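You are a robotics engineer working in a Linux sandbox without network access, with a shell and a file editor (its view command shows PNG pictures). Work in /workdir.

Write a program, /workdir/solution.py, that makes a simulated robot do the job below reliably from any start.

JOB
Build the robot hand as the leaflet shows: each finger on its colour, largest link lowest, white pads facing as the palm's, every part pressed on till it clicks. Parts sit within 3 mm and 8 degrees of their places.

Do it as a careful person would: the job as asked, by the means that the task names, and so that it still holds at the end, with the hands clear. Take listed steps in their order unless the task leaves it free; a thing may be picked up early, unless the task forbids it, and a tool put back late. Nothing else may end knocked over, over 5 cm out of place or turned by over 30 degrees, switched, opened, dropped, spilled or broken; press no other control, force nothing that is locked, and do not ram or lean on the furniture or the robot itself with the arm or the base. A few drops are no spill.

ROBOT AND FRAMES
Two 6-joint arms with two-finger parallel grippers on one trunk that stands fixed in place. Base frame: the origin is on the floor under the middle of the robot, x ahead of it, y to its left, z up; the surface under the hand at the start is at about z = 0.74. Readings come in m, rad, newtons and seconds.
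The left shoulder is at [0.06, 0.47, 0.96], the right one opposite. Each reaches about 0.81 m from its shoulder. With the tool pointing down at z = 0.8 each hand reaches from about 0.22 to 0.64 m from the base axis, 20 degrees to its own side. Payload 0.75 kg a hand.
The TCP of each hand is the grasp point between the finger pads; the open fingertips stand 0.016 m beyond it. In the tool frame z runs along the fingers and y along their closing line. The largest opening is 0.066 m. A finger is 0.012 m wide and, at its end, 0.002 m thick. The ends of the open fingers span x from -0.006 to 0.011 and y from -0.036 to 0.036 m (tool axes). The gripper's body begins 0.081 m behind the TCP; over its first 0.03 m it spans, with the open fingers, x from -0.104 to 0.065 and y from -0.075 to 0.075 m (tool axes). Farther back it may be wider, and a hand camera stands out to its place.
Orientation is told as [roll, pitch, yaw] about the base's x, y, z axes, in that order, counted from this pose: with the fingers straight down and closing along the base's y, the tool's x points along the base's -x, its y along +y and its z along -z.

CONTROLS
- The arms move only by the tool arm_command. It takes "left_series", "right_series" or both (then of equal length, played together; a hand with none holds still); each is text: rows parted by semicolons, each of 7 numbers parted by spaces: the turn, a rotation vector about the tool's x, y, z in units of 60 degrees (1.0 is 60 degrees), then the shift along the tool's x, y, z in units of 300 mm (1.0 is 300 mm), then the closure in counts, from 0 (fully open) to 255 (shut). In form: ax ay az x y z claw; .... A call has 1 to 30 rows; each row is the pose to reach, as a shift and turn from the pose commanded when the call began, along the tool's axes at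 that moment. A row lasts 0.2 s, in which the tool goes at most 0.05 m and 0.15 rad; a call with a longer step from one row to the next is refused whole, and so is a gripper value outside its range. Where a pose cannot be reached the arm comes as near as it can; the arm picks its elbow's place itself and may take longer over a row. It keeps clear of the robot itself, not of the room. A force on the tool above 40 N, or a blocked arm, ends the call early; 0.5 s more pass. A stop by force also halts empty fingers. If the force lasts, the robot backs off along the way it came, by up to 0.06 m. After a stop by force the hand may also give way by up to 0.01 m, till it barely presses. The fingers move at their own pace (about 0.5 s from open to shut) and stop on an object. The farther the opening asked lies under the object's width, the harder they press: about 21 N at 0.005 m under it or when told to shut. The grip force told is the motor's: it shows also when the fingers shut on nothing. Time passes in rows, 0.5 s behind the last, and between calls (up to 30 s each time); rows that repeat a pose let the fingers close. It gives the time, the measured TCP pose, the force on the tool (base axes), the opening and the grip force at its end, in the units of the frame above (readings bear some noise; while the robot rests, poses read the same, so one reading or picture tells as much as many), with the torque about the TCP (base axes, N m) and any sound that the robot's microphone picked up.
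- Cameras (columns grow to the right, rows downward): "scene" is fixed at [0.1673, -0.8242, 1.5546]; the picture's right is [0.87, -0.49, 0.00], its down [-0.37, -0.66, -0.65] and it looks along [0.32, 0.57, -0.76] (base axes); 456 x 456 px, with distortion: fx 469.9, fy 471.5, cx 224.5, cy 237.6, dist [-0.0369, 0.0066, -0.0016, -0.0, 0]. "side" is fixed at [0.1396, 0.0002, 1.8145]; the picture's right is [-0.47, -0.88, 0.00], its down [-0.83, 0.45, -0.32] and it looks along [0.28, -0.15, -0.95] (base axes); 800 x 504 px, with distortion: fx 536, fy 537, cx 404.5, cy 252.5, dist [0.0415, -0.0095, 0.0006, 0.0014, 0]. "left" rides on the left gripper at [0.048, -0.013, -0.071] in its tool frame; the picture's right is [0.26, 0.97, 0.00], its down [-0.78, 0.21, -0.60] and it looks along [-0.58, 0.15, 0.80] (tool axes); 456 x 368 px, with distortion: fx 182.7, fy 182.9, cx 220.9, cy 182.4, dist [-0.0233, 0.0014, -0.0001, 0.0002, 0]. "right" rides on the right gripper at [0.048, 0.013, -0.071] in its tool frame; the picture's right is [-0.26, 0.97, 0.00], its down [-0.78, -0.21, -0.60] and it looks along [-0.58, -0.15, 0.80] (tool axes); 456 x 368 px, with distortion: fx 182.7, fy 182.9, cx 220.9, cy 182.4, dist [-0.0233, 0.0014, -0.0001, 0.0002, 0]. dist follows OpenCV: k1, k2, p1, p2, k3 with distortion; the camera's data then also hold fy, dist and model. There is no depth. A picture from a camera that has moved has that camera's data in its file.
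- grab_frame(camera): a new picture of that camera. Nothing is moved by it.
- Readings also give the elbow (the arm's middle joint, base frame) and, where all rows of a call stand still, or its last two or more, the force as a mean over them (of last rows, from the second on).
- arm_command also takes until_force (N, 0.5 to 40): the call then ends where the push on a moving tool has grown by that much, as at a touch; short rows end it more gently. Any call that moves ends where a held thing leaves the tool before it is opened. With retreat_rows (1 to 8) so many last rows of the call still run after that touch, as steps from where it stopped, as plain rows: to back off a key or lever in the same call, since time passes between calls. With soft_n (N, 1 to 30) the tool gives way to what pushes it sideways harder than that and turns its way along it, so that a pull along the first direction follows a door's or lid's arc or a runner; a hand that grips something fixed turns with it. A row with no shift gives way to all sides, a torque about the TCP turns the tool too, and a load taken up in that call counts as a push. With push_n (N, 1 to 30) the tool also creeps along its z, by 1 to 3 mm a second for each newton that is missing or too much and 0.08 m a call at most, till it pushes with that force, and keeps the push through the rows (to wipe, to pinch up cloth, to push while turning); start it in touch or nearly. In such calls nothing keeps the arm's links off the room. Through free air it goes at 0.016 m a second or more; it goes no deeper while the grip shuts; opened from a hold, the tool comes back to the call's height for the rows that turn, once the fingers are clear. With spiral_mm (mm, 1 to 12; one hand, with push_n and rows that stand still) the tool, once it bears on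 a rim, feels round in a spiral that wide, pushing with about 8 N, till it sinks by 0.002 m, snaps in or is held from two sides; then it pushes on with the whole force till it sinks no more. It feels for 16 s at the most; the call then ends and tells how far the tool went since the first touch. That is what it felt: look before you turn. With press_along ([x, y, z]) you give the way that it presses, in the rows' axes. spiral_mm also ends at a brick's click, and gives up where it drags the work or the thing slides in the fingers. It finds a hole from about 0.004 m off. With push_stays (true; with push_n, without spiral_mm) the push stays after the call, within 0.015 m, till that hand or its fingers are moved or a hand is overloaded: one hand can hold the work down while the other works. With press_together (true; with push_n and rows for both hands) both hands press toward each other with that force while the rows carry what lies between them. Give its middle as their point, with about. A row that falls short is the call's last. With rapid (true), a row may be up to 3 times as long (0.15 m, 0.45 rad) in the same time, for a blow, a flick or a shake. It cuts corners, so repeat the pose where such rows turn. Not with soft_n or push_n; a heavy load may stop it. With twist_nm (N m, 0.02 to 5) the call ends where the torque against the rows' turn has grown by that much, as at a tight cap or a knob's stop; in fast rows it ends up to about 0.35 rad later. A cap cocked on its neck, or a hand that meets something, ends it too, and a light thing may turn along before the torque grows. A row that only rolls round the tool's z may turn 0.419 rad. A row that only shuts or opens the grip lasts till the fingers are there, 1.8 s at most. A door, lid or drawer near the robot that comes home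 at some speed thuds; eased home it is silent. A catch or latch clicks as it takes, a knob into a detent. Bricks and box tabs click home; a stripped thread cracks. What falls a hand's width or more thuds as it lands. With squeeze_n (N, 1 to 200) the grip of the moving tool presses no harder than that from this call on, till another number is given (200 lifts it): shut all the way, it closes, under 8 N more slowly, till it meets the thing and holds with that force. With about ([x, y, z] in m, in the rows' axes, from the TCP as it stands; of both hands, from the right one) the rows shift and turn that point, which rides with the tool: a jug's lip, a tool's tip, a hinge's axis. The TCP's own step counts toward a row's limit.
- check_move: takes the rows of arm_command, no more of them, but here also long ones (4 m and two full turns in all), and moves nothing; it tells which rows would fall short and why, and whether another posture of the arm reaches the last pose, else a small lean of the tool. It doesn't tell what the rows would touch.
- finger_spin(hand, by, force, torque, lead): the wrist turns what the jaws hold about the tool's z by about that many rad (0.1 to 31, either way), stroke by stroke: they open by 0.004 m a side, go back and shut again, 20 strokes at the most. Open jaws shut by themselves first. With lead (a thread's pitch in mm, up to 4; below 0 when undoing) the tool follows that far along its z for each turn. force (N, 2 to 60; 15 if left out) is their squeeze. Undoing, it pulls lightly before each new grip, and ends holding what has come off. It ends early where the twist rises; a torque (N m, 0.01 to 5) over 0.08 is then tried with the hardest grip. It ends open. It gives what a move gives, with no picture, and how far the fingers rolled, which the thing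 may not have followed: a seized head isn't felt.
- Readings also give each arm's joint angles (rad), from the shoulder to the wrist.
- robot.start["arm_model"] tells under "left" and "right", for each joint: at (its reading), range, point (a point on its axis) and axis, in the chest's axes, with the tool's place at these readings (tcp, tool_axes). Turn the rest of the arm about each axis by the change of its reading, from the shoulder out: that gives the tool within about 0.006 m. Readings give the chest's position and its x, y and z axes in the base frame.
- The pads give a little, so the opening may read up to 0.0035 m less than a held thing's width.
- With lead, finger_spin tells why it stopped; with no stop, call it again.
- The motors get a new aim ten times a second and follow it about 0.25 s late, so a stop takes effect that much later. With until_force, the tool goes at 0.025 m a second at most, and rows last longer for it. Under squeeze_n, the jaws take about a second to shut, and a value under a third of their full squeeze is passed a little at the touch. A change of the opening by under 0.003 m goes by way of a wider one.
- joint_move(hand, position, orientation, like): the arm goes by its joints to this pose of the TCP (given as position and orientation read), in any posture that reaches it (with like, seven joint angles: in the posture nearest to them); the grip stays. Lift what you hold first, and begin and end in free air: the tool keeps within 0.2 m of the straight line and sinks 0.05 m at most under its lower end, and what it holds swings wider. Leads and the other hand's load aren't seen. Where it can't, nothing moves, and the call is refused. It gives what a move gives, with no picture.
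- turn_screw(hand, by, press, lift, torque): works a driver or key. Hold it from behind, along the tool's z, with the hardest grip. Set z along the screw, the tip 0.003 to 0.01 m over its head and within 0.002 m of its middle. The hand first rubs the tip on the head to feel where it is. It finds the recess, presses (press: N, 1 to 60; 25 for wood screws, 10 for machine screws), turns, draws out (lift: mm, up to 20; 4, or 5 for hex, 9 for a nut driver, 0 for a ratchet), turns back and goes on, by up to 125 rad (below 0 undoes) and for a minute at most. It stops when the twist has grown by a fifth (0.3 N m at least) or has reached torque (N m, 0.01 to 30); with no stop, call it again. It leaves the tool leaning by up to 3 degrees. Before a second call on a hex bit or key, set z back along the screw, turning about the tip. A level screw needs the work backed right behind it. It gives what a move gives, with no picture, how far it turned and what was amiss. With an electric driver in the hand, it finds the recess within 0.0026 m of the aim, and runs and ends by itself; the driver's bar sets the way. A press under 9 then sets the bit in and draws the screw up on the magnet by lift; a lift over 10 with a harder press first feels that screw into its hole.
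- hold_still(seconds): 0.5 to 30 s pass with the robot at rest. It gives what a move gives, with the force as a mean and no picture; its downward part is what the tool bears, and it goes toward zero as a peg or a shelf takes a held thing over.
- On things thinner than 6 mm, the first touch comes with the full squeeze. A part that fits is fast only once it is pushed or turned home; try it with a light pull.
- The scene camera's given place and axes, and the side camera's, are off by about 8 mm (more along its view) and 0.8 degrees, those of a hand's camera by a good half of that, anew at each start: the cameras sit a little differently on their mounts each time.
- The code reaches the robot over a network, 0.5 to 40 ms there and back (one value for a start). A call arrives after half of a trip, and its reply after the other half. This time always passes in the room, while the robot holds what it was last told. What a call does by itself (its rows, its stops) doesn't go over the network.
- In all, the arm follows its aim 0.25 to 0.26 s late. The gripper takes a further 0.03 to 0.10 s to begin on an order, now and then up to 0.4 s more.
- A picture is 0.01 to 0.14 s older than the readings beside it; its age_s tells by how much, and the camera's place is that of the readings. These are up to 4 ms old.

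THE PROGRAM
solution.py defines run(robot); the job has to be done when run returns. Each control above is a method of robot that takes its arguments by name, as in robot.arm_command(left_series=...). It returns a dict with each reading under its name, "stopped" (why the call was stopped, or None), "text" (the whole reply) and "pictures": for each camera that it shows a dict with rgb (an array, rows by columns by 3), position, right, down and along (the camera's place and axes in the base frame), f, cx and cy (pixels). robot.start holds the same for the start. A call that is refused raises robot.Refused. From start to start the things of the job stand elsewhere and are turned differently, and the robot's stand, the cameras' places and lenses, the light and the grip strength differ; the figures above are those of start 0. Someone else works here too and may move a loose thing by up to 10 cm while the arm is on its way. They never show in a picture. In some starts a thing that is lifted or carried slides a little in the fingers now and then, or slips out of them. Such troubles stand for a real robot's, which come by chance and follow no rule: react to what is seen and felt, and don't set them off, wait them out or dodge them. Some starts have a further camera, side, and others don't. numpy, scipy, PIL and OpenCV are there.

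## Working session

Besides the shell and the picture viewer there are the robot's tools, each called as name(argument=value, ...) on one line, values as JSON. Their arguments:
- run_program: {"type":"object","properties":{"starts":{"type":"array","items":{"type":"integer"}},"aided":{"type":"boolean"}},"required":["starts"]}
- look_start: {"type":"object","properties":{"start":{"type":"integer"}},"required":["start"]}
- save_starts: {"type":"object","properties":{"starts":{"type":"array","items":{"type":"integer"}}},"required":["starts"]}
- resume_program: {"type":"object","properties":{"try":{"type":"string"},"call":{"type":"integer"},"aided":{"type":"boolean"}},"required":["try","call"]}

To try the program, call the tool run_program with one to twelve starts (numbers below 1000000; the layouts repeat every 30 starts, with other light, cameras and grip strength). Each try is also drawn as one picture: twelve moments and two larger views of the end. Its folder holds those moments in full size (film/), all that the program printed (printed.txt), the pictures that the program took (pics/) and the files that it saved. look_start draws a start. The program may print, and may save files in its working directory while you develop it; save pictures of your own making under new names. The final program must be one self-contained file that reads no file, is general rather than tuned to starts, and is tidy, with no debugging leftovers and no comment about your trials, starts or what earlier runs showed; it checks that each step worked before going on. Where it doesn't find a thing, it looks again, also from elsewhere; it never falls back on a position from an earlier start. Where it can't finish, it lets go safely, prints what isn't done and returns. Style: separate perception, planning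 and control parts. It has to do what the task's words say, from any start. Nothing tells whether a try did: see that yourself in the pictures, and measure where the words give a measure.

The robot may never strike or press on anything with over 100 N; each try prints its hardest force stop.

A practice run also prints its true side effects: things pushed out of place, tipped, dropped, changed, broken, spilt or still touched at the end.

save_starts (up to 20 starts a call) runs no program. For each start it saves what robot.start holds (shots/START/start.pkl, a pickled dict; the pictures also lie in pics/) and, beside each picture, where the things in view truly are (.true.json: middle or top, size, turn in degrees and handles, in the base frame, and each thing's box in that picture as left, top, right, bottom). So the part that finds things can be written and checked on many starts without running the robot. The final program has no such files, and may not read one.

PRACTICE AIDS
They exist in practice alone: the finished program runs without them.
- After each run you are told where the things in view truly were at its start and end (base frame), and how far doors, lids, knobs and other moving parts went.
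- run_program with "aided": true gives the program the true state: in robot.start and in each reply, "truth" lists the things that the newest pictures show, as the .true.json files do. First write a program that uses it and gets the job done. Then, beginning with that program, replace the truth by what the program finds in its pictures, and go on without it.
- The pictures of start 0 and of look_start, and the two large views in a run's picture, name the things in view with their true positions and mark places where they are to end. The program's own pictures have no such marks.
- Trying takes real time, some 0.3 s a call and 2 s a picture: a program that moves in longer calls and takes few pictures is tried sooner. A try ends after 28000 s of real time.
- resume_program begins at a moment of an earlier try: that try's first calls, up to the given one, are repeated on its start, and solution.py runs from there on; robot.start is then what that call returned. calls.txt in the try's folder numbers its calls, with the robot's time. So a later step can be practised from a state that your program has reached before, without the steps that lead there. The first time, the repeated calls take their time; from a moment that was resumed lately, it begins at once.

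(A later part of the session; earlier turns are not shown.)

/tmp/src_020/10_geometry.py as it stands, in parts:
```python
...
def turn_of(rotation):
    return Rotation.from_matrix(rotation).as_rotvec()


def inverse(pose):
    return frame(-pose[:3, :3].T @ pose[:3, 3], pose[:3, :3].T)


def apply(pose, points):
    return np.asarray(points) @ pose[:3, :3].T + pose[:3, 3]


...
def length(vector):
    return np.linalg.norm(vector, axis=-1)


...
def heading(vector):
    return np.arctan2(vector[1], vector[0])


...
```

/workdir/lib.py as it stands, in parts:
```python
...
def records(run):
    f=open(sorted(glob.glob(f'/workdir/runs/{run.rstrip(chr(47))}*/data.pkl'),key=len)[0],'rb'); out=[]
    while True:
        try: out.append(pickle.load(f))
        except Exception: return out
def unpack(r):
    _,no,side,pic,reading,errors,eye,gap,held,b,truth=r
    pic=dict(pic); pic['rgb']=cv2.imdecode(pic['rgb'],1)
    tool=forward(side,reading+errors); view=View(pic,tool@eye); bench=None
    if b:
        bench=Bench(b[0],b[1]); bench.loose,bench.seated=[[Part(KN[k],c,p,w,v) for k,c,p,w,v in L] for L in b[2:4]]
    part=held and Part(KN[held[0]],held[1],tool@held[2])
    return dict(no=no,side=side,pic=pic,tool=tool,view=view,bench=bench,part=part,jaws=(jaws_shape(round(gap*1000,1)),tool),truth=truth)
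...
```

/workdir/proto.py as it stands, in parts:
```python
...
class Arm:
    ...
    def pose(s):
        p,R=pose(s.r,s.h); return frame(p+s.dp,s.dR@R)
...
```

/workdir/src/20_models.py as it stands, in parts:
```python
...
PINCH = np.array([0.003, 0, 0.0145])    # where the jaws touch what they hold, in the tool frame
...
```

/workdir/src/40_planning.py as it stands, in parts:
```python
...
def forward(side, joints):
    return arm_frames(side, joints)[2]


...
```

```bash
cd /workdir && cat src/20_models.py src/35_bench.py; cat lib.py
```

```text
# ======================================================================================================================
# Models: what the parts, the palm, the leaflet and the gripper look like
# ======================================================================================================================

NOTHING, RED, GREEN, BLUE, YELLOW, DARK, WHITE, METAL, UNKNOWN = range(9)
COLOURS = {RED: "red", GREEN: "green", BLUE: "blue", YELLOW: "yellow"}
TABLE = 0.74
PEG = 0.011


@dataclass(frozen=True)
class Kind:
    """A kind of part. Its frame lies in the middle of its foot: z up, the pad on -y, the motor on +y."""
    name: str
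    width: float
    depth: float
    height: float
    grips: tuple = (0.58, 0.76)     # at what shares of its height it is held, the better first


KNUCKLE = Kind("knuckle", 35, 30, 46)
LONG_LINK = Kind("long link", 28, 25, 36)
SHORT_LINK = Kind("short link", 24, 22, 25)
FINGERTIP = Kind("fingertip", 24, 24, 30, (0.4, 0.52))
LINKS = (KNUCKLE, LONG_LINK, SHORT_LINK)
LAYERS = LINKS + (FINGERTIP,)

# The palm's frame lies on the table under the green socket, with x along the row and the pad on -y.
SOCKETS = {RED: (-52, 95), GREEN: (0, 95), BLUE: (52, 95), YELLOW: (107.7, 52.5)}

# The ways in which a part can rest on the table: upright first, then on its sides.
RESTS = (np.eye(3), turned(Y * np.pi / 2), turned(-Y * np.pi / 2), turned(X * np.pi / 2), turned(-X * np.pi / 2))

# The table top's corners in the palm's frame.
TABLE_FROM, TABLE_TO = np.array([-0.58, -0.22]), np.array([0.62, 0.5])

LEAFLET_WIDTH, LEAFLET_LENGTH, LEAFLET_LEAN = 0.423, 0.305, 28 * DEGREE


def about(width):
    return -width / 2, width / 2


def peg_corners(foot, is_round=False):
    """A chamfered peg that stands at this height."""
    cuts = (0, foot - 1), (0, foot + PEG * 1000 - 1.8), (2.1, foot + PEG * 1000)
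    if is_round:
        return lathe([(5 - inset, z) for inset, z in cuts], 12)
    return np.vstack([box(about(14 - 2 * inset), about(10 - 2 * inset), [z]) for inset, z in cuts])


@functools.cache
def part_shape(kind, colour):
    if kind is FINGERTIP:
        radius = kind.width / 2
        dome = [(radius * np.cos(a), kind.height - radius + radius * np.sin(a))
                for a in np.radians([0, 22, 45, 66, 84])]
        return Shape([(lathe([(radius, 0)] + dome, 16), WHITE)])
    back, top, hinge = kind.depth / 2, kind.height, 0.32 * kind.depth
    solids = [(box(about(kind.width), about(kind.depth), (0, top)), colour),
              (box(about(kind.width - 11.2), (-back - 2, -back + 1), (6, top - 6)), WHITE),
              (peg_corners(top, kind is SHORT_LINK), METAL)]
    for radius, width, sides, stuff in ((hinge, 0.4, 12, DARK), (hinge * 0.44, 0.6, 6, METAL)):
        disc = lathe([(radius, x) for x in about(kind.width + width)], sides)[:, [2, 0, 1]]
        solids.append((disc + Z * (top - hinge - 3.4) / 1000, stuff))
    if kind is not SHORT_LINK:
        solids.append((box(about(kind.width - 6.5), (back - 1, back + 7), (11, top - 3)), DARK))
    return Shape(solids)


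@functools.cache
def palm_shape():
    solids = [(box(about(144.2), about(39.7), (28.5, 95)), DARK),
              (box((71, 126.4), about(36.1), (32.2, 52.5)), DARK),
              (box(about(100.3), (-22.3, -19), (35.4, 73.4)), WHITE),
              (box(about(146), about(98), (0, 4)), METAL),
              (lathe([(28, 3), (28, 30)], 8), METAL)]
    for colour, (x, z) in SOCKETS.items():
        front = -18.05 if colour == YELLOW else -19.85
        solids += [(box((x - 14.2, x + 14.2), about(28.4), (z - 1, z + 0.2)), colour),
                   (box((x - 13.2, x + 13.2), (front - 0.2, front + 1), (z - 15.5, z - 5.7)), colour),
                   (peg_corners(z) + X * x / 1000, METAL)]
    return Shape(solids)


@functools.cache
def leaflet_shape():
    """The leaning board with the room under it. Its frame lies in the middle of its foot, with x to its back."""
    back, top = LEAFLET_LENGTH * np.sin(LEAFLET_LEAN), LEAFLET_LENGTH * np.cos(LEAFLET_LEAN)
    corners = [(x, y, z) for y in about(LEAFLET_WIDTH) for x, z in ((0, 0), (back, top), (back + 0.03, 0))]
    return Shape([(np.array(corners), UNKNOWN)])


PINCH = np.array([0.003, 0, 0.0145])    # where the jaws touch what they hold, in the tool frame


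def jaw_solids(gap, stuff):
    """Each jaw is a wedge on a block, drawn as cuts: z, range of x, inner and outer distance from the gap."""
    wedge = ((16.5, (-1.8, 8), (0, 1.7)), (-30, (-18.5, 17.2), (4.5, 22.1)))
    block = ((-29, (-19, 18), (4, 23)), (-42, (-27, 28), (5, 29)), (-75, (-30, 30), (7, 29)))
    return [(np.array([(x, side * (gap * 500 + y), z) for z, xs, ys in cuts for x in xs for y in ys]) / 1000, made_of)
            for side in (-1, 1) for cuts, made_of in ((wedge, stuff), (block, UNKNOWN))]


@functools.cache
def jaws_shape(gap_mm, stuff=UNKNOWN):
    return Shape(jaw_solids(gap_mm / 1000, stuff))


@functools.cache
def gripper_shape(gap_mm):
    """The jaws with their rail, the motor, the two cameras and the wrist."""
    rail = np.vstack([box(about(42), about(153), [-79]), box(about(58), about(153), [-102])])
    camera = np.vstack([box([x], about(56), [z]) for x, z in ((20, -92), (20, -80), (55, -68), (65, -82), (50, -94))])
    body = [rail, camera, box((-43, 22), about(44), (-136, -87)), box((-105, -40), about(46), (-142, -100)),
            lathe([(44, -240), (44, -130)], 8)]
    return Shape(jaw_solids(gap_mm / 1000, UNKNOWN) + [(corners, UNKNOWN) for corners in body])


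@functools.cache
def trunk_shape():
    """The robot's platform and the arms' pedestals, with the berth that the arms give them; in the base frame."""
    pedestal = lathe([(120, 740), (120, 1000)], 12)
    return Shape([(box((0, 183), about(1200), (740, 844)), UNKNOWN)]
                 + [(pedestal + (0.06, y, 0), UNKNOWN) for y in (-0.47, 0.47)])


@functools.cache
def unseen_shape():
    """The room in which things may stand, as long as the bench has not been seen; in the base frame."""
    near, far = box((140, 480), about(1600), (860, 870)), box((480, 900), about(1600), (860, 1010))
    return Shape([(near, UNKNOWN), (far, UNKNOWN)])


def nominal_eye(side):
    """The hand camera's pose in the tool frame, as drawn."""
    s = 1 if side == "right" else -1
    axes = [[-s * 0.256, -0.7758, -0.5768], [0.9667, -s * 0.2055, -s * 0.1527], [0, -0.5966, 0.8025]]
    return frame((0.048, s * 0.0127, -0.0707), Rotation.from_matrix(axes).as_matrix())


def resting(kind, rotation, place):
    """The pose of a part that rests on the table, turned like this, with its centre over this place."""
    shape = part_shape(kind, RED)
    origin = np.asarray(place)[:2] - (rotation @ shape.centre)[:2]
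    return frame((*origin, TABLE - (shape.corners @ rotation[2]).min()), rotation)


def seat_of(palm, colour, kind):
    """Where a part belongs."""
    x, z = SOCKETS[colour]
    below = sum(lower.height for lower in LAYERS[:LAYERS.index(kind)])
    return palm @ frame((x / 1000, 0, (z + below) / 1000))


@dataclass(eq=False)
class Part:
    """A part as it was last seen."""
    kind: Kind
    colour: int
    pose: np.ndarray
    weight: float = 0.0     # how good the best look at it was
    votes: np.ndarray = field(default_factory=lambda: np.zeros(4))      # evidence for its four quarter turns
    doubtful: bool = False  # it may rest otherwise than it seems
    studied: bool = False   # it has been looked at from two sides since it came to rest here
    hopeless: bool = False  # there is no way to take it from here

    @property
    def shape(self):
        return part_shape(self.kind, self.colour)

    @property
    def body(self):
        return self.shape, self.pose

    @property
    def centre(self):
        return apply(self.pose, self.shape.centre)

    @property
    def cloud(self):
        return apply(self.pose, self.shape.cloud)

    @property
    def upright(self):
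        return self.pose[2, 2] > 0.9

    def __str__(self):
        return self.kind.name if self.kind is FINGERTIP else f"{COLOURS[self.colour]} {self.kind.name}"


# ---- What is known of the bench --------------------------------------------------------------------------------------

class Bench:
    """The palm, the leaflet, and the parts: those that are loose and those that are seated."""

    def __init__(self, palm, leaflet):
        self.palm, self.leaflet = palm, leaflet
        self.loose, self.seated = [], []
        self.tumbled = False
        self.lost_at = {}       # by name, where a part was last known before it went missing
        self.shunned = []       # places where a part could not be put down
        cells = np.mgrid[TABLE_FROM[0] + 0.06:TABLE_TO[0] - 0.05:0.05, TABLE_FROM[1] + 0.03:0.3:0.05, 0.02:1]
        self.cells = apply(palm, cells.reshape(3, -1).T)
        self.sighted = np.zeros(len(self.cells), bool)

    @property
    def assembly(self):
        return [(palm_shape(), self.palm)] + [part.body for part in self.seated]

    @property
    def fixtures(self):
        return self.assembly + ([] if self.leaflet is None else [(leaflet_shape(), self.leaflet)])

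    def bodies(self, but=None):
        return self.fixtures + [part.body for part in self.loose if part is not but]

    def move_palm(self, palm):
        for part in self.seated:
            part.pose = palm @ inverse(self.palm) @ part.pose
        self.palm = palm

    def lean(self, colour, shift):
        """Tilts a finger about its socket, so that its top part shifts by this much."""
        parts, socket = self.finger(colour), seat_of(self.palm, colour, KNUCKLE)[:3, 3]
        motion = turned_about(socket, np.cross(Z, shift) / (parts[-1].centre - socket)[2])
        for part in parts:
            part.pose = motion @ part.pose

    def offset_of(self, colour):
        """How far the top part of a finger stands beside its place."""
        top = self.finger(colour)[-1]
        return (top.centre - apply(seat_of(self.palm, colour, top.kind), top.shape.centre)) * (1, 1, 0)

    def on_table(self, points, margin=0.0):
        local = apply(inverse(self.palm), points)[..., :2]
        return ((local > TABLE_FROM + margin) & (local < TABLE_TO - margin)).all(-1)

    def candidates(self, kind, colour):
        """The loose parts that could go on this seat, the best seen first."""
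        parts = [part for part in self.loose
                 if part.kind is kind and part.colour in (colour, WHITE) and not part.hopeless]
        return sorted(parts, key=lambda part: -part.weight)[:len(self.open_seats(kind)) if kind is FINGERTIP else 1]

    def finger(self, colour):
        """The parts that are seated on this socket, from the lowest up."""
        socket = seat_of(self.palm, colour, KNUCKLE)
        return [part for part in self.seated if length((part.pose - socket)[:2, 3]) < 0.015]

    def open_seats(self, kind):
        """The colours of the fingers that still lack this kind of part, in the order in which they are built."""
        return [colour for colour in (YELLOW, BLUE, GREEN, RED) if len(self.finger(colour)) <= LAYERS.index(kind)]

    def fingers_for(self, part):
        return [colour for colour in self.open_seats(part.kind) if part.colour in (colour, WHITE)]

    def wanted(self):
        """The loose parts that have a seat waiting."""
        return [part for part in self.loose
                if any(part in self.candidates(part.kind, colour) for colour in self.fingers_for(part))]

    def complete(self, weight):
        """Whether every part that is still needed has been seen at least this well."""
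        return all(sum(part.weight > weight for part in self.candidates(kind, colour))
                   >= (len(self.open_seats(kind)) if kind is FINGERTIP else 1)
                   for kind in LAYERS for colour in self.open_seats(kind))

    def observe(self, view, hand):
        """Brings the loose parts up to date with a view; hand is the bodies at the camera. Gives the open mask."""
        mask = view.open_mask(hand + self.fixtures)
        places = [(colour, point) for colour, point in seeds(view, mask) if self.on_table(point) and in_reach(point)]
        due = [part for part in self.loose
               if length(part.centre - view.eye) < 0.33 and free_share(view, mask, part) > 0.95]
        places += [(part.colour, part.centre) for part in due
                   if all(colour != part.colour or length(point - part.centre) > 0.015 for colour, point in places)]
        found = find_parts(view, mask, places, 0.36 if self.tumbled else 0)
        for known in due:
            sight = known.centre - view.eye
            covered = cast([part.body for part in found], view.eye, unit(sight)[None])[0][0] < length(sight) - 0.03
            if not covered and all(length((part.centre - known.centre)[:2]) > 0.025 for part in found):
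                known.weight /= 2
                if known.weight < 0.3 or is_gone(view, mask, known):
                    note("gone", str(known), 1000 * known.centre, known.weight)
                    self.loose.remove(known)
                    self.lost_at[str(known)] = known.centre
        for part in found:
            self.merge(part, 0.018 + 0.03 * length(part.centre - view.eye))
        self.sighted |= (sample(mask, view.project(self.cells)[None])[0] > 0.9) & (length(self.cells - view.eye) < 0.42)
        return mask

    def merge(self, part, reach):
        def apart(other):
            return length((part.centre - other.centre)[:2]) - 0.01 * (str(other) == str(part))

        part.doubtful = self.tumbled
        known = min(self.loose, key=apart, default=None)
        if known is None or apart(known) > reach:
            self.loose.append(part)
            return
        better, turn = part.weight > min(0.8 * known.weight, 12), heading(part.pose[:3, 0] @ known.pose[:3, :3])
        quarters = round(turn / (np.pi / 2))
        if (str(known) == str(part) and known.upright and part.upright and apart(known) < 0.008
                and (part.kind is FINGERTIP or abs(turn - quarters * np.pi / 2) < 25 * DEGREE)):
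            votes = known.votes + np.roll(part.votes, quarters)
            if better:
                known.pose, known.weight = quarter_turned(part.pose, -quarters), part.weight
            best = votes.argmax()
            known.pose, known.votes = quarter_turned(known.pose, best), np.roll(votes - votes[best], -best)
        elif known.studied and known.colour == part.colour and length((part.centre - known.centre)[:2]) < 0.012:
            known.weight = max(known.weight, part.weight)
        elif better:
            vars(known).update(vars(part))
import glob,os,pickle
def note(*a): pass
note_picture=note_move=note_goal=note_state=note_step=note_bench=note_in_hand=note_calibration=note
for _f in sorted(glob.glob('/workdir/src/[0-8]*.py')): exec(compile(open(_f).read(),_f,'exec'))
KN={k.name:k for k in LAYERS}; NAMES={v:k for k,v in COLOURS.items()}
def records(run):
    f=open(sorted(glob.glob(f'/workdir/runs/{run.rstrip(chr(47))}*/data.pkl'),key=len)[0],'rb'); out=[]
    while True:
        try: out.append(pickle.load(f))
        except Exception: return out
def unpack(r):
    _,no,side,pic,reading,errors,eye,gap,held,b,truth=r
    pic=dict(pic); pic['rgb']=cv2.imdecode(pic['rgb'],1)
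    tool=forward(side,reading+errors); view=View(pic,tool@eye); bench=None
    if b:
        bench=Bench(b[0],b[1]); bench.loose,bench.seated=[[Part(KN[k],c,p,w,v) for k,c,p,w,v in L] for L in b[2:4]]
    part=held and Part(KN[held[0]],held[1],tool@held[2])
    return dict(no=no,side=side,pic=pic,tool=tool,view=view,bench=bench,part=part,jaws=(jaws_shape(round(gap*1000,1)),tool),truth=truth)
def draw(view,bodies,scale=2,others=[]):
    img=cv2.resize(np.clip(view.image*150,0,255).astype(np.uint8)[...,::-1].copy(),None,fx=scale,fy=scale,interpolation=cv2.INTER_CUBIC)
    for shape,pose in bodies:
        pts,_=outline(view,shape,pose); s=pts-view.eye
        pts=pts[cast(list(bodies)+others,view.eye,unit(s))[0]>length(s)-3e-4]
        for u,v in (view.project(pts)+0.5)*scale-0.5:
            if 0<=u<img.shape[1]-1 and 0<=v<img.shape[0]-1: img[int(round(v)),int(round(u))]=(255,0,255)
    return img
```

```bash
cd /workdir && awk '{split($4,a,"p"); if (a[2]>=40 && a[2]<=78) print}' runs/022_start2/log.txt | cut -c1-170 | head -90; grep calibrated runs/022_start2/log.txt | cut -c1-220
```

```text
 353 278.9 c131 p43 examine green knuckle [   0.  -424.6 -188.6 -434. ] [   0.  -162.1  -48.1 -190.8] [88.8 28.9 84.9 38.3]
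 353 278.9 c131 p43 STEP green knuckle left final cost 1.3 face 0 tilt -30 h 27 [489.9 164.1 767.2]  upright [  0. -90. -90. -90.]
 357 283.8 c134 p43    grip [ 1.5 -0.7  1.5] [-0.1  0.1  0.2] F [-3.1  1.2  1.5]
 364 289.2 c138 p44 assembly 0.87 [ 1.2 -3.2 -1.4] [-0.   0.2 -0.4]
 366 289.2 c138 p44 in hand 0.86 [ 1.1 -0.2 -4.2] [ 0.1  0.3 -0.3] gap 38.0
 366 289.2 c138 p44 replanned (True, np.float64(0.5820824507192804))
 370 292.3 c140 p45 assembly 0.95 [ 1.1 -3.1 -1.3] [-0.1  0.2 -0.3]
 372 292.3 c140 p45 in hand 0.88 [ 0.  0. -0.] [0. 0. 0.] gap 38.0
 379 300.1 c144 p45    above [-0.1 -0.1 16. ] [-0.   0.1 -0. ] F [ 0.8 -0.6  1.3]
 382 302.1 c146 p46    on peg [ 1.6 -1.7 14.4] [-0.7 -0.3  0.4] F [ 5.6 -4.4  2.4]
 385 303.6 c148 p47    press 7 False [ 5.7  0.1 14.6] [-0.9 -0.9  0.8] F [-4.3  1.3  3.3]
 389 304.8 c151 p49 assembly 0.89 [ 1.1 -2.3  0.1] [-0.1  0.2 -0.1]
 391 304.8 c151 p49 in hand 0.87 [ 0. -0. -0.] [ 0.1  0.1 -0. ] gap 38.0
 391 304.8 c151 p49 retry 0.40 [-0.1  1.4  0.4]
 400 312.3 c155 p49    above [-0.2  0.7 15.7] [-0.2 -0.4  0.3] F [ 7.3 -6.2 -1.5]
 404 314.2 c157 p50    on peg [-1.2 -2.2 12.8] [-0.7  0.   0.2] F [-0.6  3.3  8.8]
 407 315.8 c159 p51    press 7 False [-0.3 -3.1 12.6] [-1.1  0.1  0.4] F [-0.7 -0.7 11. ]
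 413 317.2 c162 p53 assembly 0.89 [ 0.9 -3.2 -1.5] [-0.   0.2 -0.4]
 415 317.2 c162 p53 in hand 0.87 [ 0.  -0.  -0.1] [-0.1  0.2 -0. ] gap 38.0
 415 317.2 c162 p53 retry 2.16 [-1.8  2.8  2.1]
 431 328.9 c168 p53    above [-0.8  1.1 15.3] [0.1 0.1 0. ] F [ 0.7 -0.9  0.7]
 435 330.6 c170 p54    on peg [ 2.3 -1.4 18.5] [-0.5 -0.7 -0.2] F [ 2.5 -3.1  0.8]
 438 332.2 c172 p55    press 7 False [ 1.7 -0.8 12.6] [-0.6 -0.6  0.1] F [-3.7  2.8  3.2]
 442 334.2 c174 p56    press 11 False [ 1.6 -0.4 12.7] [-0.7 -1.1 -0.1] F [ 5.4 -2.  19.3]
 447 335.7 c177 p58 assembly 0.82 [ 1.  -3.2 -1.7] [ 0.1  0.2 -0.4]
 449 335.7 c177 p58 in hand 0.86 [ 0.  -0.  -0.1] [-0.   0.2 -0. ] gap 38.0
 449 335.7 c177 p58 retry 2.55 [0.7 4.7 2.4]
 454 341.3 c179 p58    above [-0.2  0.9 15.4] [0.2 0.3 0.1] F [ 0.6 -1.1  0.4]
 457 343.1 c181 p59    on peg [ 1.4 -1.4 12.6] [-0.8 -0.5 -0. ] F [ 6.1 -5.6  1.7]
 461 344.6 c183 p60    press 7 False [ 6.2 -1.1 12.6] [-1.2 -1.1  0.4] F [ 2.3 -3.2  4. ]
 466 345.8 c186 p62 assembly 0.97 [ 0.8 -3.3 -0.9] [-0.5  0.1 -0.5]
 467 345.8 c186 p62 in hand 0.86 [ 0.  -0.  -0.1] [ 0.1  0.  -0. ] gap 38.0
 467 345.8 c186 p62 retry 1.99 [-2.3  0.1  1.9]
 478 354.2 c190 p62    above [ 1.1 -0.2 15.9] [-0.1 -0.1  0.1] F [ 1.4 -0.3  0.1]
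 482 356.2 c192 p63    on peg [ 0.7 -1.5 12.2] [-0.7 -0.5  0.1] F [ 6.1 -5.6  0.8]
 485 357.8 c194 p64    press 7 False [ 7.   2.1 12.3] [-0.8 -1.   1. ] F [-0.1  0.1  5.7]
 490 359.1 c197 p66 assembly 0.84 [ 1.1 -3.2 -1.5] [-0.   0.2 -0.4]
 492 359.1 c197 p66 in hand 0.86 [-0.1  0.   0.1] [-0.1 -0.   0. ] gap 38.0
 492 359.1 c197 p66 retry 2.39 [2.7 2.  2.3]
 502 367.6 c201 p66    above [ 0.9 -0.1 15.2] [ 0.1  0.2 -0.2] F [ 0.8 -1.2  0.7]
 506 369.6 c203 p67    on peg [ 1.  -0.6 12.3] [-0.7 -0.3  0.3] F [ 7.  -5.5  1.3]
 509 371.3 c205 p68    press 7 False [ 4.5 -0.7 12.6] [-1.1 -0.8  0.9] F [ 0.2 -3.2  4.8]
 514 372.7 c208 p70 assembly 0.95 [ 1.3 -3.1 -0.8] [-0.5  0.1 -0.5]
 515 372.7 c208 p70 in hand 0.87 [ 0. -0. -0.] [ 0.1  0.  -0. ] gap 38.0
 515 372.7 c208 p70 retry 1.64 [ 1.3 -0.8  1.6]
 524 380.3 c212 p70    above [-0.2 -0.2 16.5] [-0.3 -0.1  0.1] F [ 6.8 -6.7 -0.9]
 526 381.6 c214 p71    on peg [ 2.1 -1.8 17.4] [-0.7 -0.9 -0. ] F [ 3.7 -2.8  0.4]
 529 383.4 c216 p72    press 7 False [ 7.4  4.1 12.5] [-0.5 -0.8  0.7] F [-0.7 -0.5  6.4]
 534 384.8 c219 p74 assembly 0.92 [ 1.  -2.6  0.4] [-0.2  0.1 -0.2]
 536 384.8 c219 p74 in hand 0.88 [-0.  0.  0.] [0.1 0.  0.1] gap 38.0
 540 388.5 c220 p74 replanned (False, np.float64(4.183674276099802))
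 546 391.9 c222 p75 in hand 0.87 [0.  0.1 0.2] [-0.2 -0.  -0.1] gap 38.0
 552 396.7 c224 p75    down [ 0.3 -5.3  4.3] [-0.9 -0.4  0.1] F [-0.8  3.4  4.2]
 564 408.6 c230 p76 examine green knuckle [   0.  -232.9 -141.  -157.2] [   0.  -177.5  -50.6 -108.8] [93.8 22.1 81.2  8.1]
 564 408.6 c230 p76 STEP green knuckle right final cost 0.5 face -180 tilt -30 h 27 [ 310.7 -124.9  766.7]  upright [  0. -90. -90. -90.]
 567 413.4 c233 p76    grip [-1.8 -3.4 -2.4] [-0.3  0.2  0.2] F [-0.6 -0.9  1.4]
 573 419.0 c237 p77 assembly 0.95 [-0.2  0.2 -1.7] [ 0.1 -0.1  0.1]
 575 419.0 c237 p77 in hand 0.85 [-0.2 -0.2 -1.1] [0.3 0.7 0.4] gap 38.2
 578 422.7 c239 p77    above [ 0.6  0.5 15.2] [ 0.1 -0.1 -0.1] F [-0.6 -0.3  0.7]
 581 424.0 c241 p78    on peg [0.4 0.4 7.3] [ 0.   0.1 -0.1] F [-2.8 -3.9  4.5]
 116 118.7 c42 p17 calibrated l n4 med 1.2 max 2.5 [-1.8 -0.3  0.5  2.6 -3.3  4.4] r n8 med 1.0 max 2.2 [-0.5  0.3 -0.6 -0.7  1.5  1. ] [477.9 -15.2 740.3]
 120 118.7 c42 p17 calibrated l n9 med 1.6 max 2.2 [-1.6 -0.2  0.2  2.4 -3.4  4.9] r n8 med 1.0 max 2.1 [-0.7  0.3 -0.6 -0.7  1.5  0.9] [478.9 -16.1 740.7]
 646 463.4 c278 p93 calibrated l n18 med 1.7 max 2.9 [-1.6 -0.1  0.   2.4 -3.4  4.9] r n12 med 1.0 max 2.3 [-0.8  0.1 -0.4 -0.6  1.5  0.9] [479.9 -17.9 740.6]
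 843 604.5 c384 p129 calibrated l n18 med 1.7 max 2.9 [-1.6 -0.1  0.   2.4 -3.4  4.9] r n16 med 0.9 max 2.3 [-0.8  0.1 -0.3 -0.6  1.5  1. ] [479.5 -18.1 740.6]
1115 787.7 c510 p168 calibrated l n18 med 1.8 max 2.9 [-1.6 -0.1  0.   2.4 -3.4  4.9] r n20 med 0.7 max 2.5 [-0.8  0.1 -0.3 -0.6  1.5  0.9] [479.5 -18.1 740.6]
2065 1366.0 c882 p286 calibrated l n40 med 1.0 max 3.1 [-1.6 -0.2  0.2  2.4 -3.4  4.7] r n22 med 0.7 max 2.9 [-0.7  0.1 -0.4 -0.6  1.5  1. ] [479.1 -16.9 740.7]
```

```bash
cd /workdir && cat show.py zoom2.py; cat t70.py
```

```text
# show.py RUN pic... : pictures with the believed bodies drawn in
from lib import *
import sys, tools
ims=[]; want=list(map(int,sys.argv[2:]))
for r in records(sys.argv[1]):
    if r[0]=='pic' and r[1] in want:
        d=unpack(r); b=d['bench']
        bodies=(b.assembly+[p.body for p in b.loose] if b else [])+([d['part'].body] if d['part'] else [])
        im=draw(d['view'],bodies,1.4,[d['jaws']]); cv2.putText(im,'%d %s'%(r[1],r[2]),(5,20),0,0.7,(0,255,255),2); ims.append(im)
cv2.imwrite('/tmp/s.png',tools.sheet(ims,2))
# zoom2.py RUN:pic ... : the held part's top, large, with the fitted outline (no swing)
from lib import *
import sys, tools
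ims=[]
for a in sys.argv[1:]:
    run,no=a.split(':')
    for r in records(run):
        if r[0]=='pic' and r[1]==int(no):
            d=unpack(r); v=d['view']; p=d['part']; tool=d['tool']
            kw=dict(shift=(0.003,0.0007,0.003),reach=6,axes=tool[:3,:3],pivot=apply(tool,PINCH))
            m,s=best_fit(v,[p.body],[d['jaws']]+d['bench'].assembly,[frame(Z*z) for z in (0,-.005,.005,-.012)],0.8,turn=(.02,.01,.02),**kw); pose=m@p.pose
            S=5; u=(v.project(apply(pose,Z*(p.kind.height/1000)))*S).astype(int)
            im=cv2.resize(np.clip(v.image**0.8*170,0,255).astype(np.uint8)[...,::-1].copy(),None,fx=S,fy=S,interpolation=cv2.INTER_CUBIC)
            pts,nr,off,worth,firm=match_edges(v,[(p.shape,pose)],[d['jaws']]+d['bench'].assembly,2)
            for q,o,w,f in zip((v.project(pts)+.5)*S-.5,off,worth,firm):
                cv2.circle(im,tuple(q.round().astype(int).tolist()),1,(255,0,255) if w==0 else (0,255,0) if f>.7 and abs(o)<1 else (0,255,255) if abs(o)<1 else (0,0,255),-1)
            im=cv2.copyMakeBorder(im,300,300,300,300,0)[u[1]+300-230:u[1]+300+190,u[0]+300-210:u[0]+300+210].copy()
            cv2.putText(im,'%s %.2f'%(a[-9:],s),(5,20),0,0.6,(0,255,255),2); ims.append(im)
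cv2.imwrite('/tmp/s.png',tools.sheet(ims,3))
from lib import *
import sys
np.set_printoptions(linewidth=200,suppress=True,precision=1)
run=sys.argv[1]; lo,hi=int(sys.argv[2]),int(sys.argv[3]); p=0; err={}
for r in records(run):
    if r[0]=='pic':
        p=r[1]; err[r[2]]=r[5]
        if lo<=p<=hi+1: print('pic',p,[(t['name'][:8],t['centre'],t['tilt']) for t in r[-1] if t['centre'][2]>.88 and ('tip' in t['name'] or 'short' in t['name']) and abs(t['centre'][1]-float(sys.argv[4]))<.02])
    if r[0]=='move' and lo<=p<=hi:
        _,n,side,cmd,rd=r[:5]; t=forward(side,rd+err[side]); print(n,side,1000*apply(t,PINCH),np.degrees(rd-cmd),np.array(r[7]),'gap %.1f'%(1000*r[9]))
```

```bash
cd /workdir && OMP_NUM_THREADS=1 python show.py 022_start2 45 46 47 48 51 52; grep -n "^def \|^class " src/10_geometry.py | tr '\n' ' '
```

```text
27:def frame(position=(0, 0, 0), rotation=None): 35:def turned(vector): 39:def turn_of(rotation): 43:def inverse(pose): 47:def apply(pose, points): 51:def raised(pose, height): 55:def turned_about(point, vector): 59:def length(vector): 63:def unit(vector): 67:def heading(vector): 71:def box(xs, ys, zs): 75:def lathe(profile, sides): 82:class Shape: 140:def moved(bodies, motion): 145:def cast(bodies, eye, rays): 
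```

View /tmp/s.png

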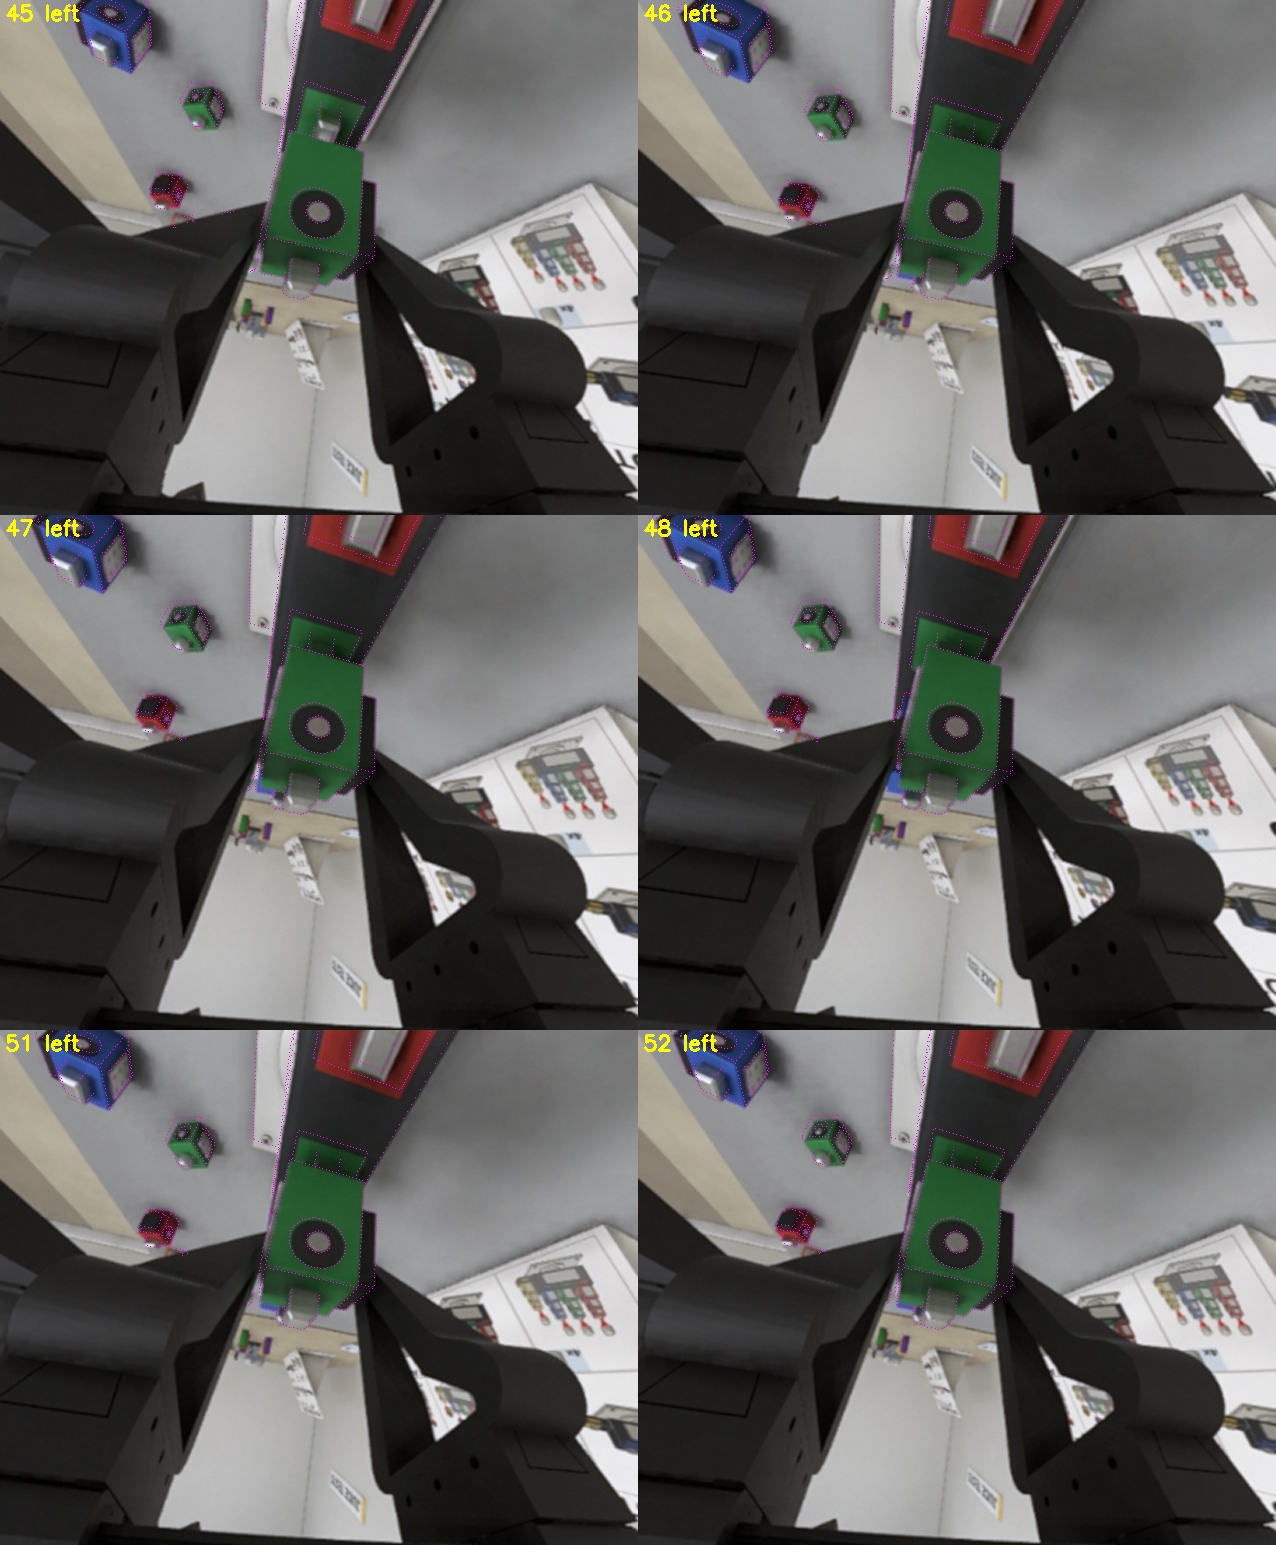

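```bash
cd /workdir && cat > t73.py <<'E'
from lib import *
import sys
np.set_printoptions(linewidth=220,suppress=True,precision=1)
run=sys.argv[1]; lo,hi=int(sys.argv[2]),int(sys.argv[3]); name=sys.argv[4]; p=0; err={}
for r in records(run):
    if r[0]=='pic':
        p=r[1]; err[r[2]]=r[5]
        if lo<=p<=hi+1:
            d=unpack(r); c=d['part'].centre if d['part'] else None
            ts=sorted([t for t in r[-1] if name in t['name']],key=lambda t:length(t['centre']-c))[:1] if c is not None else []
            print('pic',p,1000*c if c is not None else '',[(t['name'][:8],t['centre'],t['tilt']) for t in ts])
    if r[0]=='tag' and lo<=p<=hi: print('  tag',r[1])
    if r[0]=='move' and lo<=p<=hi:
        _,n,side,cmd,rd=r[:5]; t=forward(side,rd+err[side]); print(n,side[0],1000*apply(t,PINCH),'q',np.degrees(rd),'rd-cmd',np.degrees(rd-cmd).round(2).tolist(),r[5].astype(int),np.array(r[7]))
E
OMP_NUM_THREADS=1 python t73.py 022_start2 45 57 knuckle
```

```text
pic 45 [480.9 -18.2 896.7] [('green kn', [0.476, -0.009, 0.896], 0)]
141 l [484.3 -23.  883.7] q [-40.6  53.3  40.9 -27.1  69.9  49.7] rd-cmd [0.26, 0.78, 0.46, -0.03, 0.59, 0.19] [ 1  1  1 -1 -1  1] [-5.8  5.4 -0.9]
142 l [481.8 -28.2 882. ] q [-41.3  52.8  42.3 -26.9  67.9  50. ] rd-cmd [0.13, 2.3, 0.18, 0.33, 0.39, -0.3] [-1 -1  1 -1 -1  1] [ 6.8 -4.8 -0.4]
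143 l [482.8 -25.3 886.8] q [-41.   52.9  41.1 -26.8  69.6  49.8] rd-cmd [-0.13, 2.46, 1.13, 0.35, -0.08, 0.14] [ 1 -1 -1 -1  1 -1] [ 0.2 -1.8 -3.3]
144 l [482.5 -25.  876.1] q [-40.9  53.3  42.4 -27.3  68.3  50.5] rd-cmd [-0.1, 0.61, -0.08, 0.28, 0.54, -0.12] [ 1  1  1 -1 -1  1] [ 0.8 -0.6  1.3]
  tag above
pic 46 [482.9 -23.9 876.9] [('green kn', [0.478, -0.015, 0.876], 1)]
146 l [484.1 -26.3 874.7] q [-40.9  53.1  43.3 -27.7  66.8  50.8] rd-cmd [-0.06, 2.0, -0.58, 0.19, 0.78, -0.61] [ 1 -1  1 -1 -1  1] [ 5.6 -4.4  2.4]
  tag on peg
pic 47 [484.2 -25.  875.4] [('green kn', [0.48, -0.016, 0.875], 1)]
148 l [487.9 -24.3 874.9] q [-40.6  52.7  44.2 -27.6  65.7  51.1] rd-cmd [-0.87, 0.91, -0.1, -0.23, 0.64, -0.59] [ 1 -1  1 -1 -1  1] [-4.3  1.3  3.3]
  tag press 7 False
pic 48 [488.  -23.2 875.2] [('green kn', [0.483, -0.014, 0.875], 2)]
150 l [486.8 -25.3 889.2] q [-40.7  53.   40.7 -26.8  69.3  49.7] rd-cmd [0.09, 2.52, -0.18, 0.11, 0.36, -0.2] [ 1 -1 -1  1  1 -1] [ 1.3 -1.  -1.7]
pic 49 [486.8 -24.  889.8] [('green kn', [0.482, -0.015, 0.889], 1)]
152 l [481.9 -21.  883.9] q [-40.7  52.2  42.9 -26.9  69.1  49.9] rd-cmd [0.1, 2.69, -0.45, 0.5, 0.6, -0.22] [ 1 -1  1 -1 -1  1] [ 7.2 -5.6 -0.5]
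153 l [481.5 -21.2 875.2] q [-40.8  52.2  44.6 -27.1  67.3  50.5] rd-cmd [0.08, 0.51, 0.22, 0.63, 0.34, -0.3] [ 1  1  1 -1 -1  1] [ 1.4 -1.3  1.3]
154 l [482.8 -23.9 891. ] q [-40.8  52.5  41.1 -27.   70.1  49.7] rd-cmd [0.07, 2.98, -0.23, 0.18, 0.82, -0.14] [ 1 -1 -1  1  1 -1] [ 2.  -2.2 -2.9]
155 l [482.2 -21.9 877.6] q [-40.8  51.6  45.5 -27.4  66.3  50.9] rd-cmd [0.06, 2.06, 0.88, 0.45, -0.28, -0.05] [ 1 -1  1 -1 -1  1] [ 7.3 -6.2 -1.5]
  tag above
pic 50 [482.1 -20.8 878. ] [('green kn', [0.478, -0.012, 0.878], 1)]
157 l [481.3 -24.6 874.8] q [-40.9  52.1  45.2 -28.1  66.1  51.2] rd-cmd [-0.0, -0.48, 0.26, -0.01, 0.15, -0.35] [ 1  1  1 -1 -1  1] [-0.6  3.3  8.8]
  tag on peg
pic 51 [481.4 -23.5 875.4] [('green kn', [0.477, -0.015, 0.875], 1)]
159 l [482.3 -25.2 874.6] q [-40.7  52.2  45.2 -28.5  65.8  51.3] rd-cmd [-1.15, -0.29, -0.06, -0.65, 0.1, -0.42] [ 1  1  1 -1 -1  1] [-0.7 -0.7 11. ]
  tag press 7 False
pic 52 [482.3 -24.1 875.3] [('green kn', [0.478, -0.015, 0.875], 1)]
161 l [482.4 -22.9 882.6] q [-40.8  52.4  43.  -27.1  68.5  50.2] rd-cmd [0.04, 2.4, 0.96, 0.08, -0.26, 0.16] [ 1 -1 -1  1  1 -1] [ 1.2 -0.7 -3.1]
pic 53 [482.2 -22.  883.4] [('green kn', [0.478, -0.013, 0.883], 0)]
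163 l [477.1 -21.4 886.1] q [-40.8  51.4  44.1 -27.7  69.   50.6] rd-cmd [-0.02, 2.24, 0.66, 0.22, -0.04, 0.01] [ 1 -1  1 -1  1  1] [-0.4  0.3 -2. ]
164 l [480.3 -23.6 878.2] q [-40.9  52.1  44.4 -27.7  67.4  51. ] rd-cmd [-0.12, 0.52, 0.1, 0.34, 0.46, -0.3] [ 1  1  1 -1 -1  1] [-0.7  0.7  1.3]
165 l [482.3 -23.2 890.7] q [-40.8  51.6  43.  -27.   68.7  50.5] rd-cmd [-0.16, 2.51, 0.69, 0.34, -0.08, -0.06] [ 1 -1 -1  1  1 -1] [ 0.4 -1.  -1.5]
166 l [479.5 -22.  875.4] q [-40.8  52.3  44.6 -27.9  67.6  51.4] rd-cmd [-0.13, 0.9, -0.46, 0.51, 0.77, -0.18] [ 1  1  1 -1 -1  1] [ 0.  -0.9  0. ]
167 l [481.5 -22.1 890.4] q [-40.7  51.   44.4 -27.6  67.9  50.7] rd-cmd [-0.08, 2.22, 1.5, -0.01, -0.63, 0.22] [ 1 -1 -1  1  1 -1] [ 2.5 -1.5 -2.6]
168 l [479.8 -21.2 877.2] q [-40.7  51.7  45.3 -27.8  67.1  51.4] rd-cmd [-0.06, 0.17, 0.86, 0.35, -0.15, 0.05] [ 1  1  1 -1 -1  1] [ 0.7 -0.9  0.7]
  tag above
pic 54 [479.9 -19.9 877.8] [('green kn', [0.476, -0.011, 0.877], 0)]
170 l [482.6 -23.5 880.5] q [-40.7  51.8  44.8 -27.9  66.7  51.8] rd-cmd [-0.04, 1.53, -0.48, 0.66, 0.86, -0.28] [ 1 -1  1 -1 -1  1] [ 2.5 -3.1  0.8]
  tag on peg
pic 55 [482.6 -22.2 881.3] [('green kn', [0.478, -0.013, 0.881], 1)]
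172 l [482.  -22.8 874.7] q [-40.7  51.6  46.2 -28.2  65.4  52.3] rd-cmd [0.06, 0.41, 0.14, -0.12, 0.17, -0.07] [ 1 -1  1 -1 -1  1] [-3.7  2.8  3.2]
  tag press 7 False
pic 56 [481.9 -21.6 875.4] [('green kn', [0.478, -0.013, 0.875], 1)]
174 l [481.7 -22.4 874.8] q [-40.8  51.1  47.1 -28.2  64.7  52.7] rd-cmd [0.77, -1.44, -0.62, -0.82, -0.78, 0.18] [ 1 -1  1 -1 -1  1] [ 5.4 -2.  19.3]
  tag press 11 False
pic 57 [481.7 -21.3 875.5] [('green kn', [0.477, -0.013, 0.875], 2)]
176 l [480.4 -24.4 887.3] q [-40.9  51.8  43.3 -27.5  68.5  50.7] rd-cmd [-0.2, 2.29, 0.91, 0.04, -0.11, 0.08] [ 1 -1 -1  1  1 -1] [ 2.  -3.  -3.1]
pic 58 [480.2 -23.3 887.9] [('green kn', [0.476, -0.014, 0.887], 1)]
```

```bash
cd /workdir && cat > t74.py <<'E'
from lib import *
np.set_printoptions(linewidth=220,suppress=True,precision=1)
p=0
for r in records('022_start2'):
    if r[0]=='pic':
        p=r[1]
        if p in(44,45,46,50,54):
            d=unpack(r); b=d['bench']; part=d['part']
            print(p,'palm',1000*b.palm[:3,3],np.degrees(heading(b.palm[:3,0])),'foot',1000*part.pose[:3,3],'centre',1000*part.centre,'up',np.degrees(part.pose[:2,2]))
            print([(t['name'],t['centre']) for t in r[-1] if 'palm' in t['name'] or 'hand' in t['name']])
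            print('held',1000*r[8][2][:3,3], r[8][2][:3,:3].round(2).tolist())
    if r[0]=='tag' and p in (45,49,53): print(r[1],1000*r[2][:3,3])
E
OMP_NUM_THREADS=1 python t74.py; grep -n "palm" runs/022_start2/*.txt | head -5 | cut -c1-300
```

```text
44 palm [478.9 -16.1 740.7] -90.78341689740547 foot [475.9 -18.6 863.9] centre [478.7 -19.  892.4] up [ 0.5 -0.7]
[]
held [19.7 -2.5 38.1] [[-0.86, -0.0, -0.51], [-0.01, 1.0, -0.0], [0.51, 0.0, -0.86]]
45 palm [478.9 -16.1 740.7] -90.78341689740547 foot [478.2 -18.1 868.2] centre [480.9 -18.2 896.7] up [ 0.3 -0.1]
[]
held [21.  -2.8 33.8] [[-0.86, -0.0, -0.51], [-0.0, 1.0, 0.0], [0.51, 0.0, -0.86]]
above [482.6 -20.  874.1]
46 palm [478.9 -16.1 740.7] -90.78341689740547 foot [480.4 -23.8 848.4] centre [482.9 -23.9 876.9] up [0.1 0.1]
[]
held [21.  -2.8 33.7] [[-0.86, -0.0, -0.51], [-0.0, 1.0, 0.0], [0.51, 0.01, -0.86]]
above [482.5 -17.8 875.9]
50 palm [478.9 -16.1 740.7] -90.78341689740547 foot [479.8 -20.9 849.5] centre [482.1 -20.8 878. ] up [-0.4  0.3]
[]
held [21.  -2.8 33.7] [[-0.86, -0.0, -0.51], [-0.0, 1.0, 0.01], [0.51, 0.01, -0.86]]
above [480.6 -17.4 875.9]
54 palm [478.9 -16.1 740.7] -90.78341689740547 foot [477.4 -19.8 849.3] centre [479.9 -19.9 877.8] up [ 0.1 -0. ]
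[]
held [21.1 -2.8 33.5] [[-0.86, 0.0, -0.52], [-0.0, 1.0, 0.0], [0.52, 0.0, -0.86]]
```

```bash
cd /workdir && cat > t75.py <<'E'
from lib import *
import sys
np.set_printoptions(linewidth=220,suppress=True,precision=1)
for run in sys.argv[1:]:
    last={}; D=collections.defaultdict(list)
    for r in records(run):
        if r[0]=='move': last[r[2]]=r[4]
        if r[0]=='pic' and r[2] in last:
            a=forward(r[2],last[r[2]]); b=forward(r[2],r[4]); d=inverse(a)@b
            D[r[2]].append([*(1000*d[:3,3]),*np.degrees(turn_of(d[:3,:3]))])
    print(run,*['%s n%d med %s sd %s max %s'%(s[0],len(v),np.median(v,0),np.std(v,0),np.abs(v).max(0)[:3]) for s,v in D.items()],sep='\n   ')
E
OMP_NUM_THREADS=1 python t75.py 022_start2 022_start9 022_start29 020_start1 020_start2 020_start3
```

```text
022_start2
   l n142 med [-2.5  0.2  4.  -0.1 -0.  -0.1] sd [0.3 0.3 0.2 0.1 0.  0. ] max [3.5 1.6 4.4]
   r n149 med [ 0.1  0.1 -0.5  0.  -0.  -0.1] sd [0.4 0.3 0.2 0.1 0.  0. ] max [1.  0.8 1. ]
022_start9
   l n41 med [ 0.2 -0.4  0.   0.   0.  -0. ] sd [0.4 0.5 0.2 0.  0.  0. ] max [0.8 0.9 0.6]
   r n158 med [ 0.2  0.  -0.4 -0.  -0.   0. ] sd [0.3 0.3 0.2 0.  0.  0. ] max [0.7 0.7 0.8]
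022_start29
   l n52 med [ 0.4  0.7  0.1 -0.   0.1 -0. ] sd [0.5 0.5 0.2 0.1 0.1 0. ] max [1.  1.1 0.5]
   r n150 med [-0.1  0.2 -0.3 -0.  -0.   0. ] sd [0.6 0.5 0.2 0.1 0.1 0. ] max [1.  1.1 0.9]
020_start1
   l n19 med [-0.  -0.   0.3 -0.  -0.   0. ] sd [0.3 0.4 0.3 0.  0.  0. ] max [0.7 0.6 0.9]
   r n45 med [-0.1  0.1 -0.3 -0.  -0.   0. ] sd [0.4 0.4 0.2 0.  0.  0. ] max [0.8 0.7 0.8]
020_start2
   l n99 med [-2.1  0.4  3.8 -0.   0.  -0.1] sd [0.4 0.3 0.3 0.1 0.1 0. ] max [3.5 1.7 4.7]
   r n55 med [-0.3 -0.2 -0.4 -0.  -0.  -0.1] sd [0.4 0.3 0.2 0.1 0.1 0. ] max [1.  1.  0.8]
020_start3
   l n25 med [-0.3 -0.2  0.4 -0.  -0.   0. ] sd [0.5 0.4 0.3 0.1 0.  0. ] max [1.1 0.8 1. ]
   r n56 med [-0.2 -0.2 -0.3 -0.  -0.   0. ] sd [0.4 0.5 0.3 0.1 0.1 0. ] max [0.9 1.  0.8]
```

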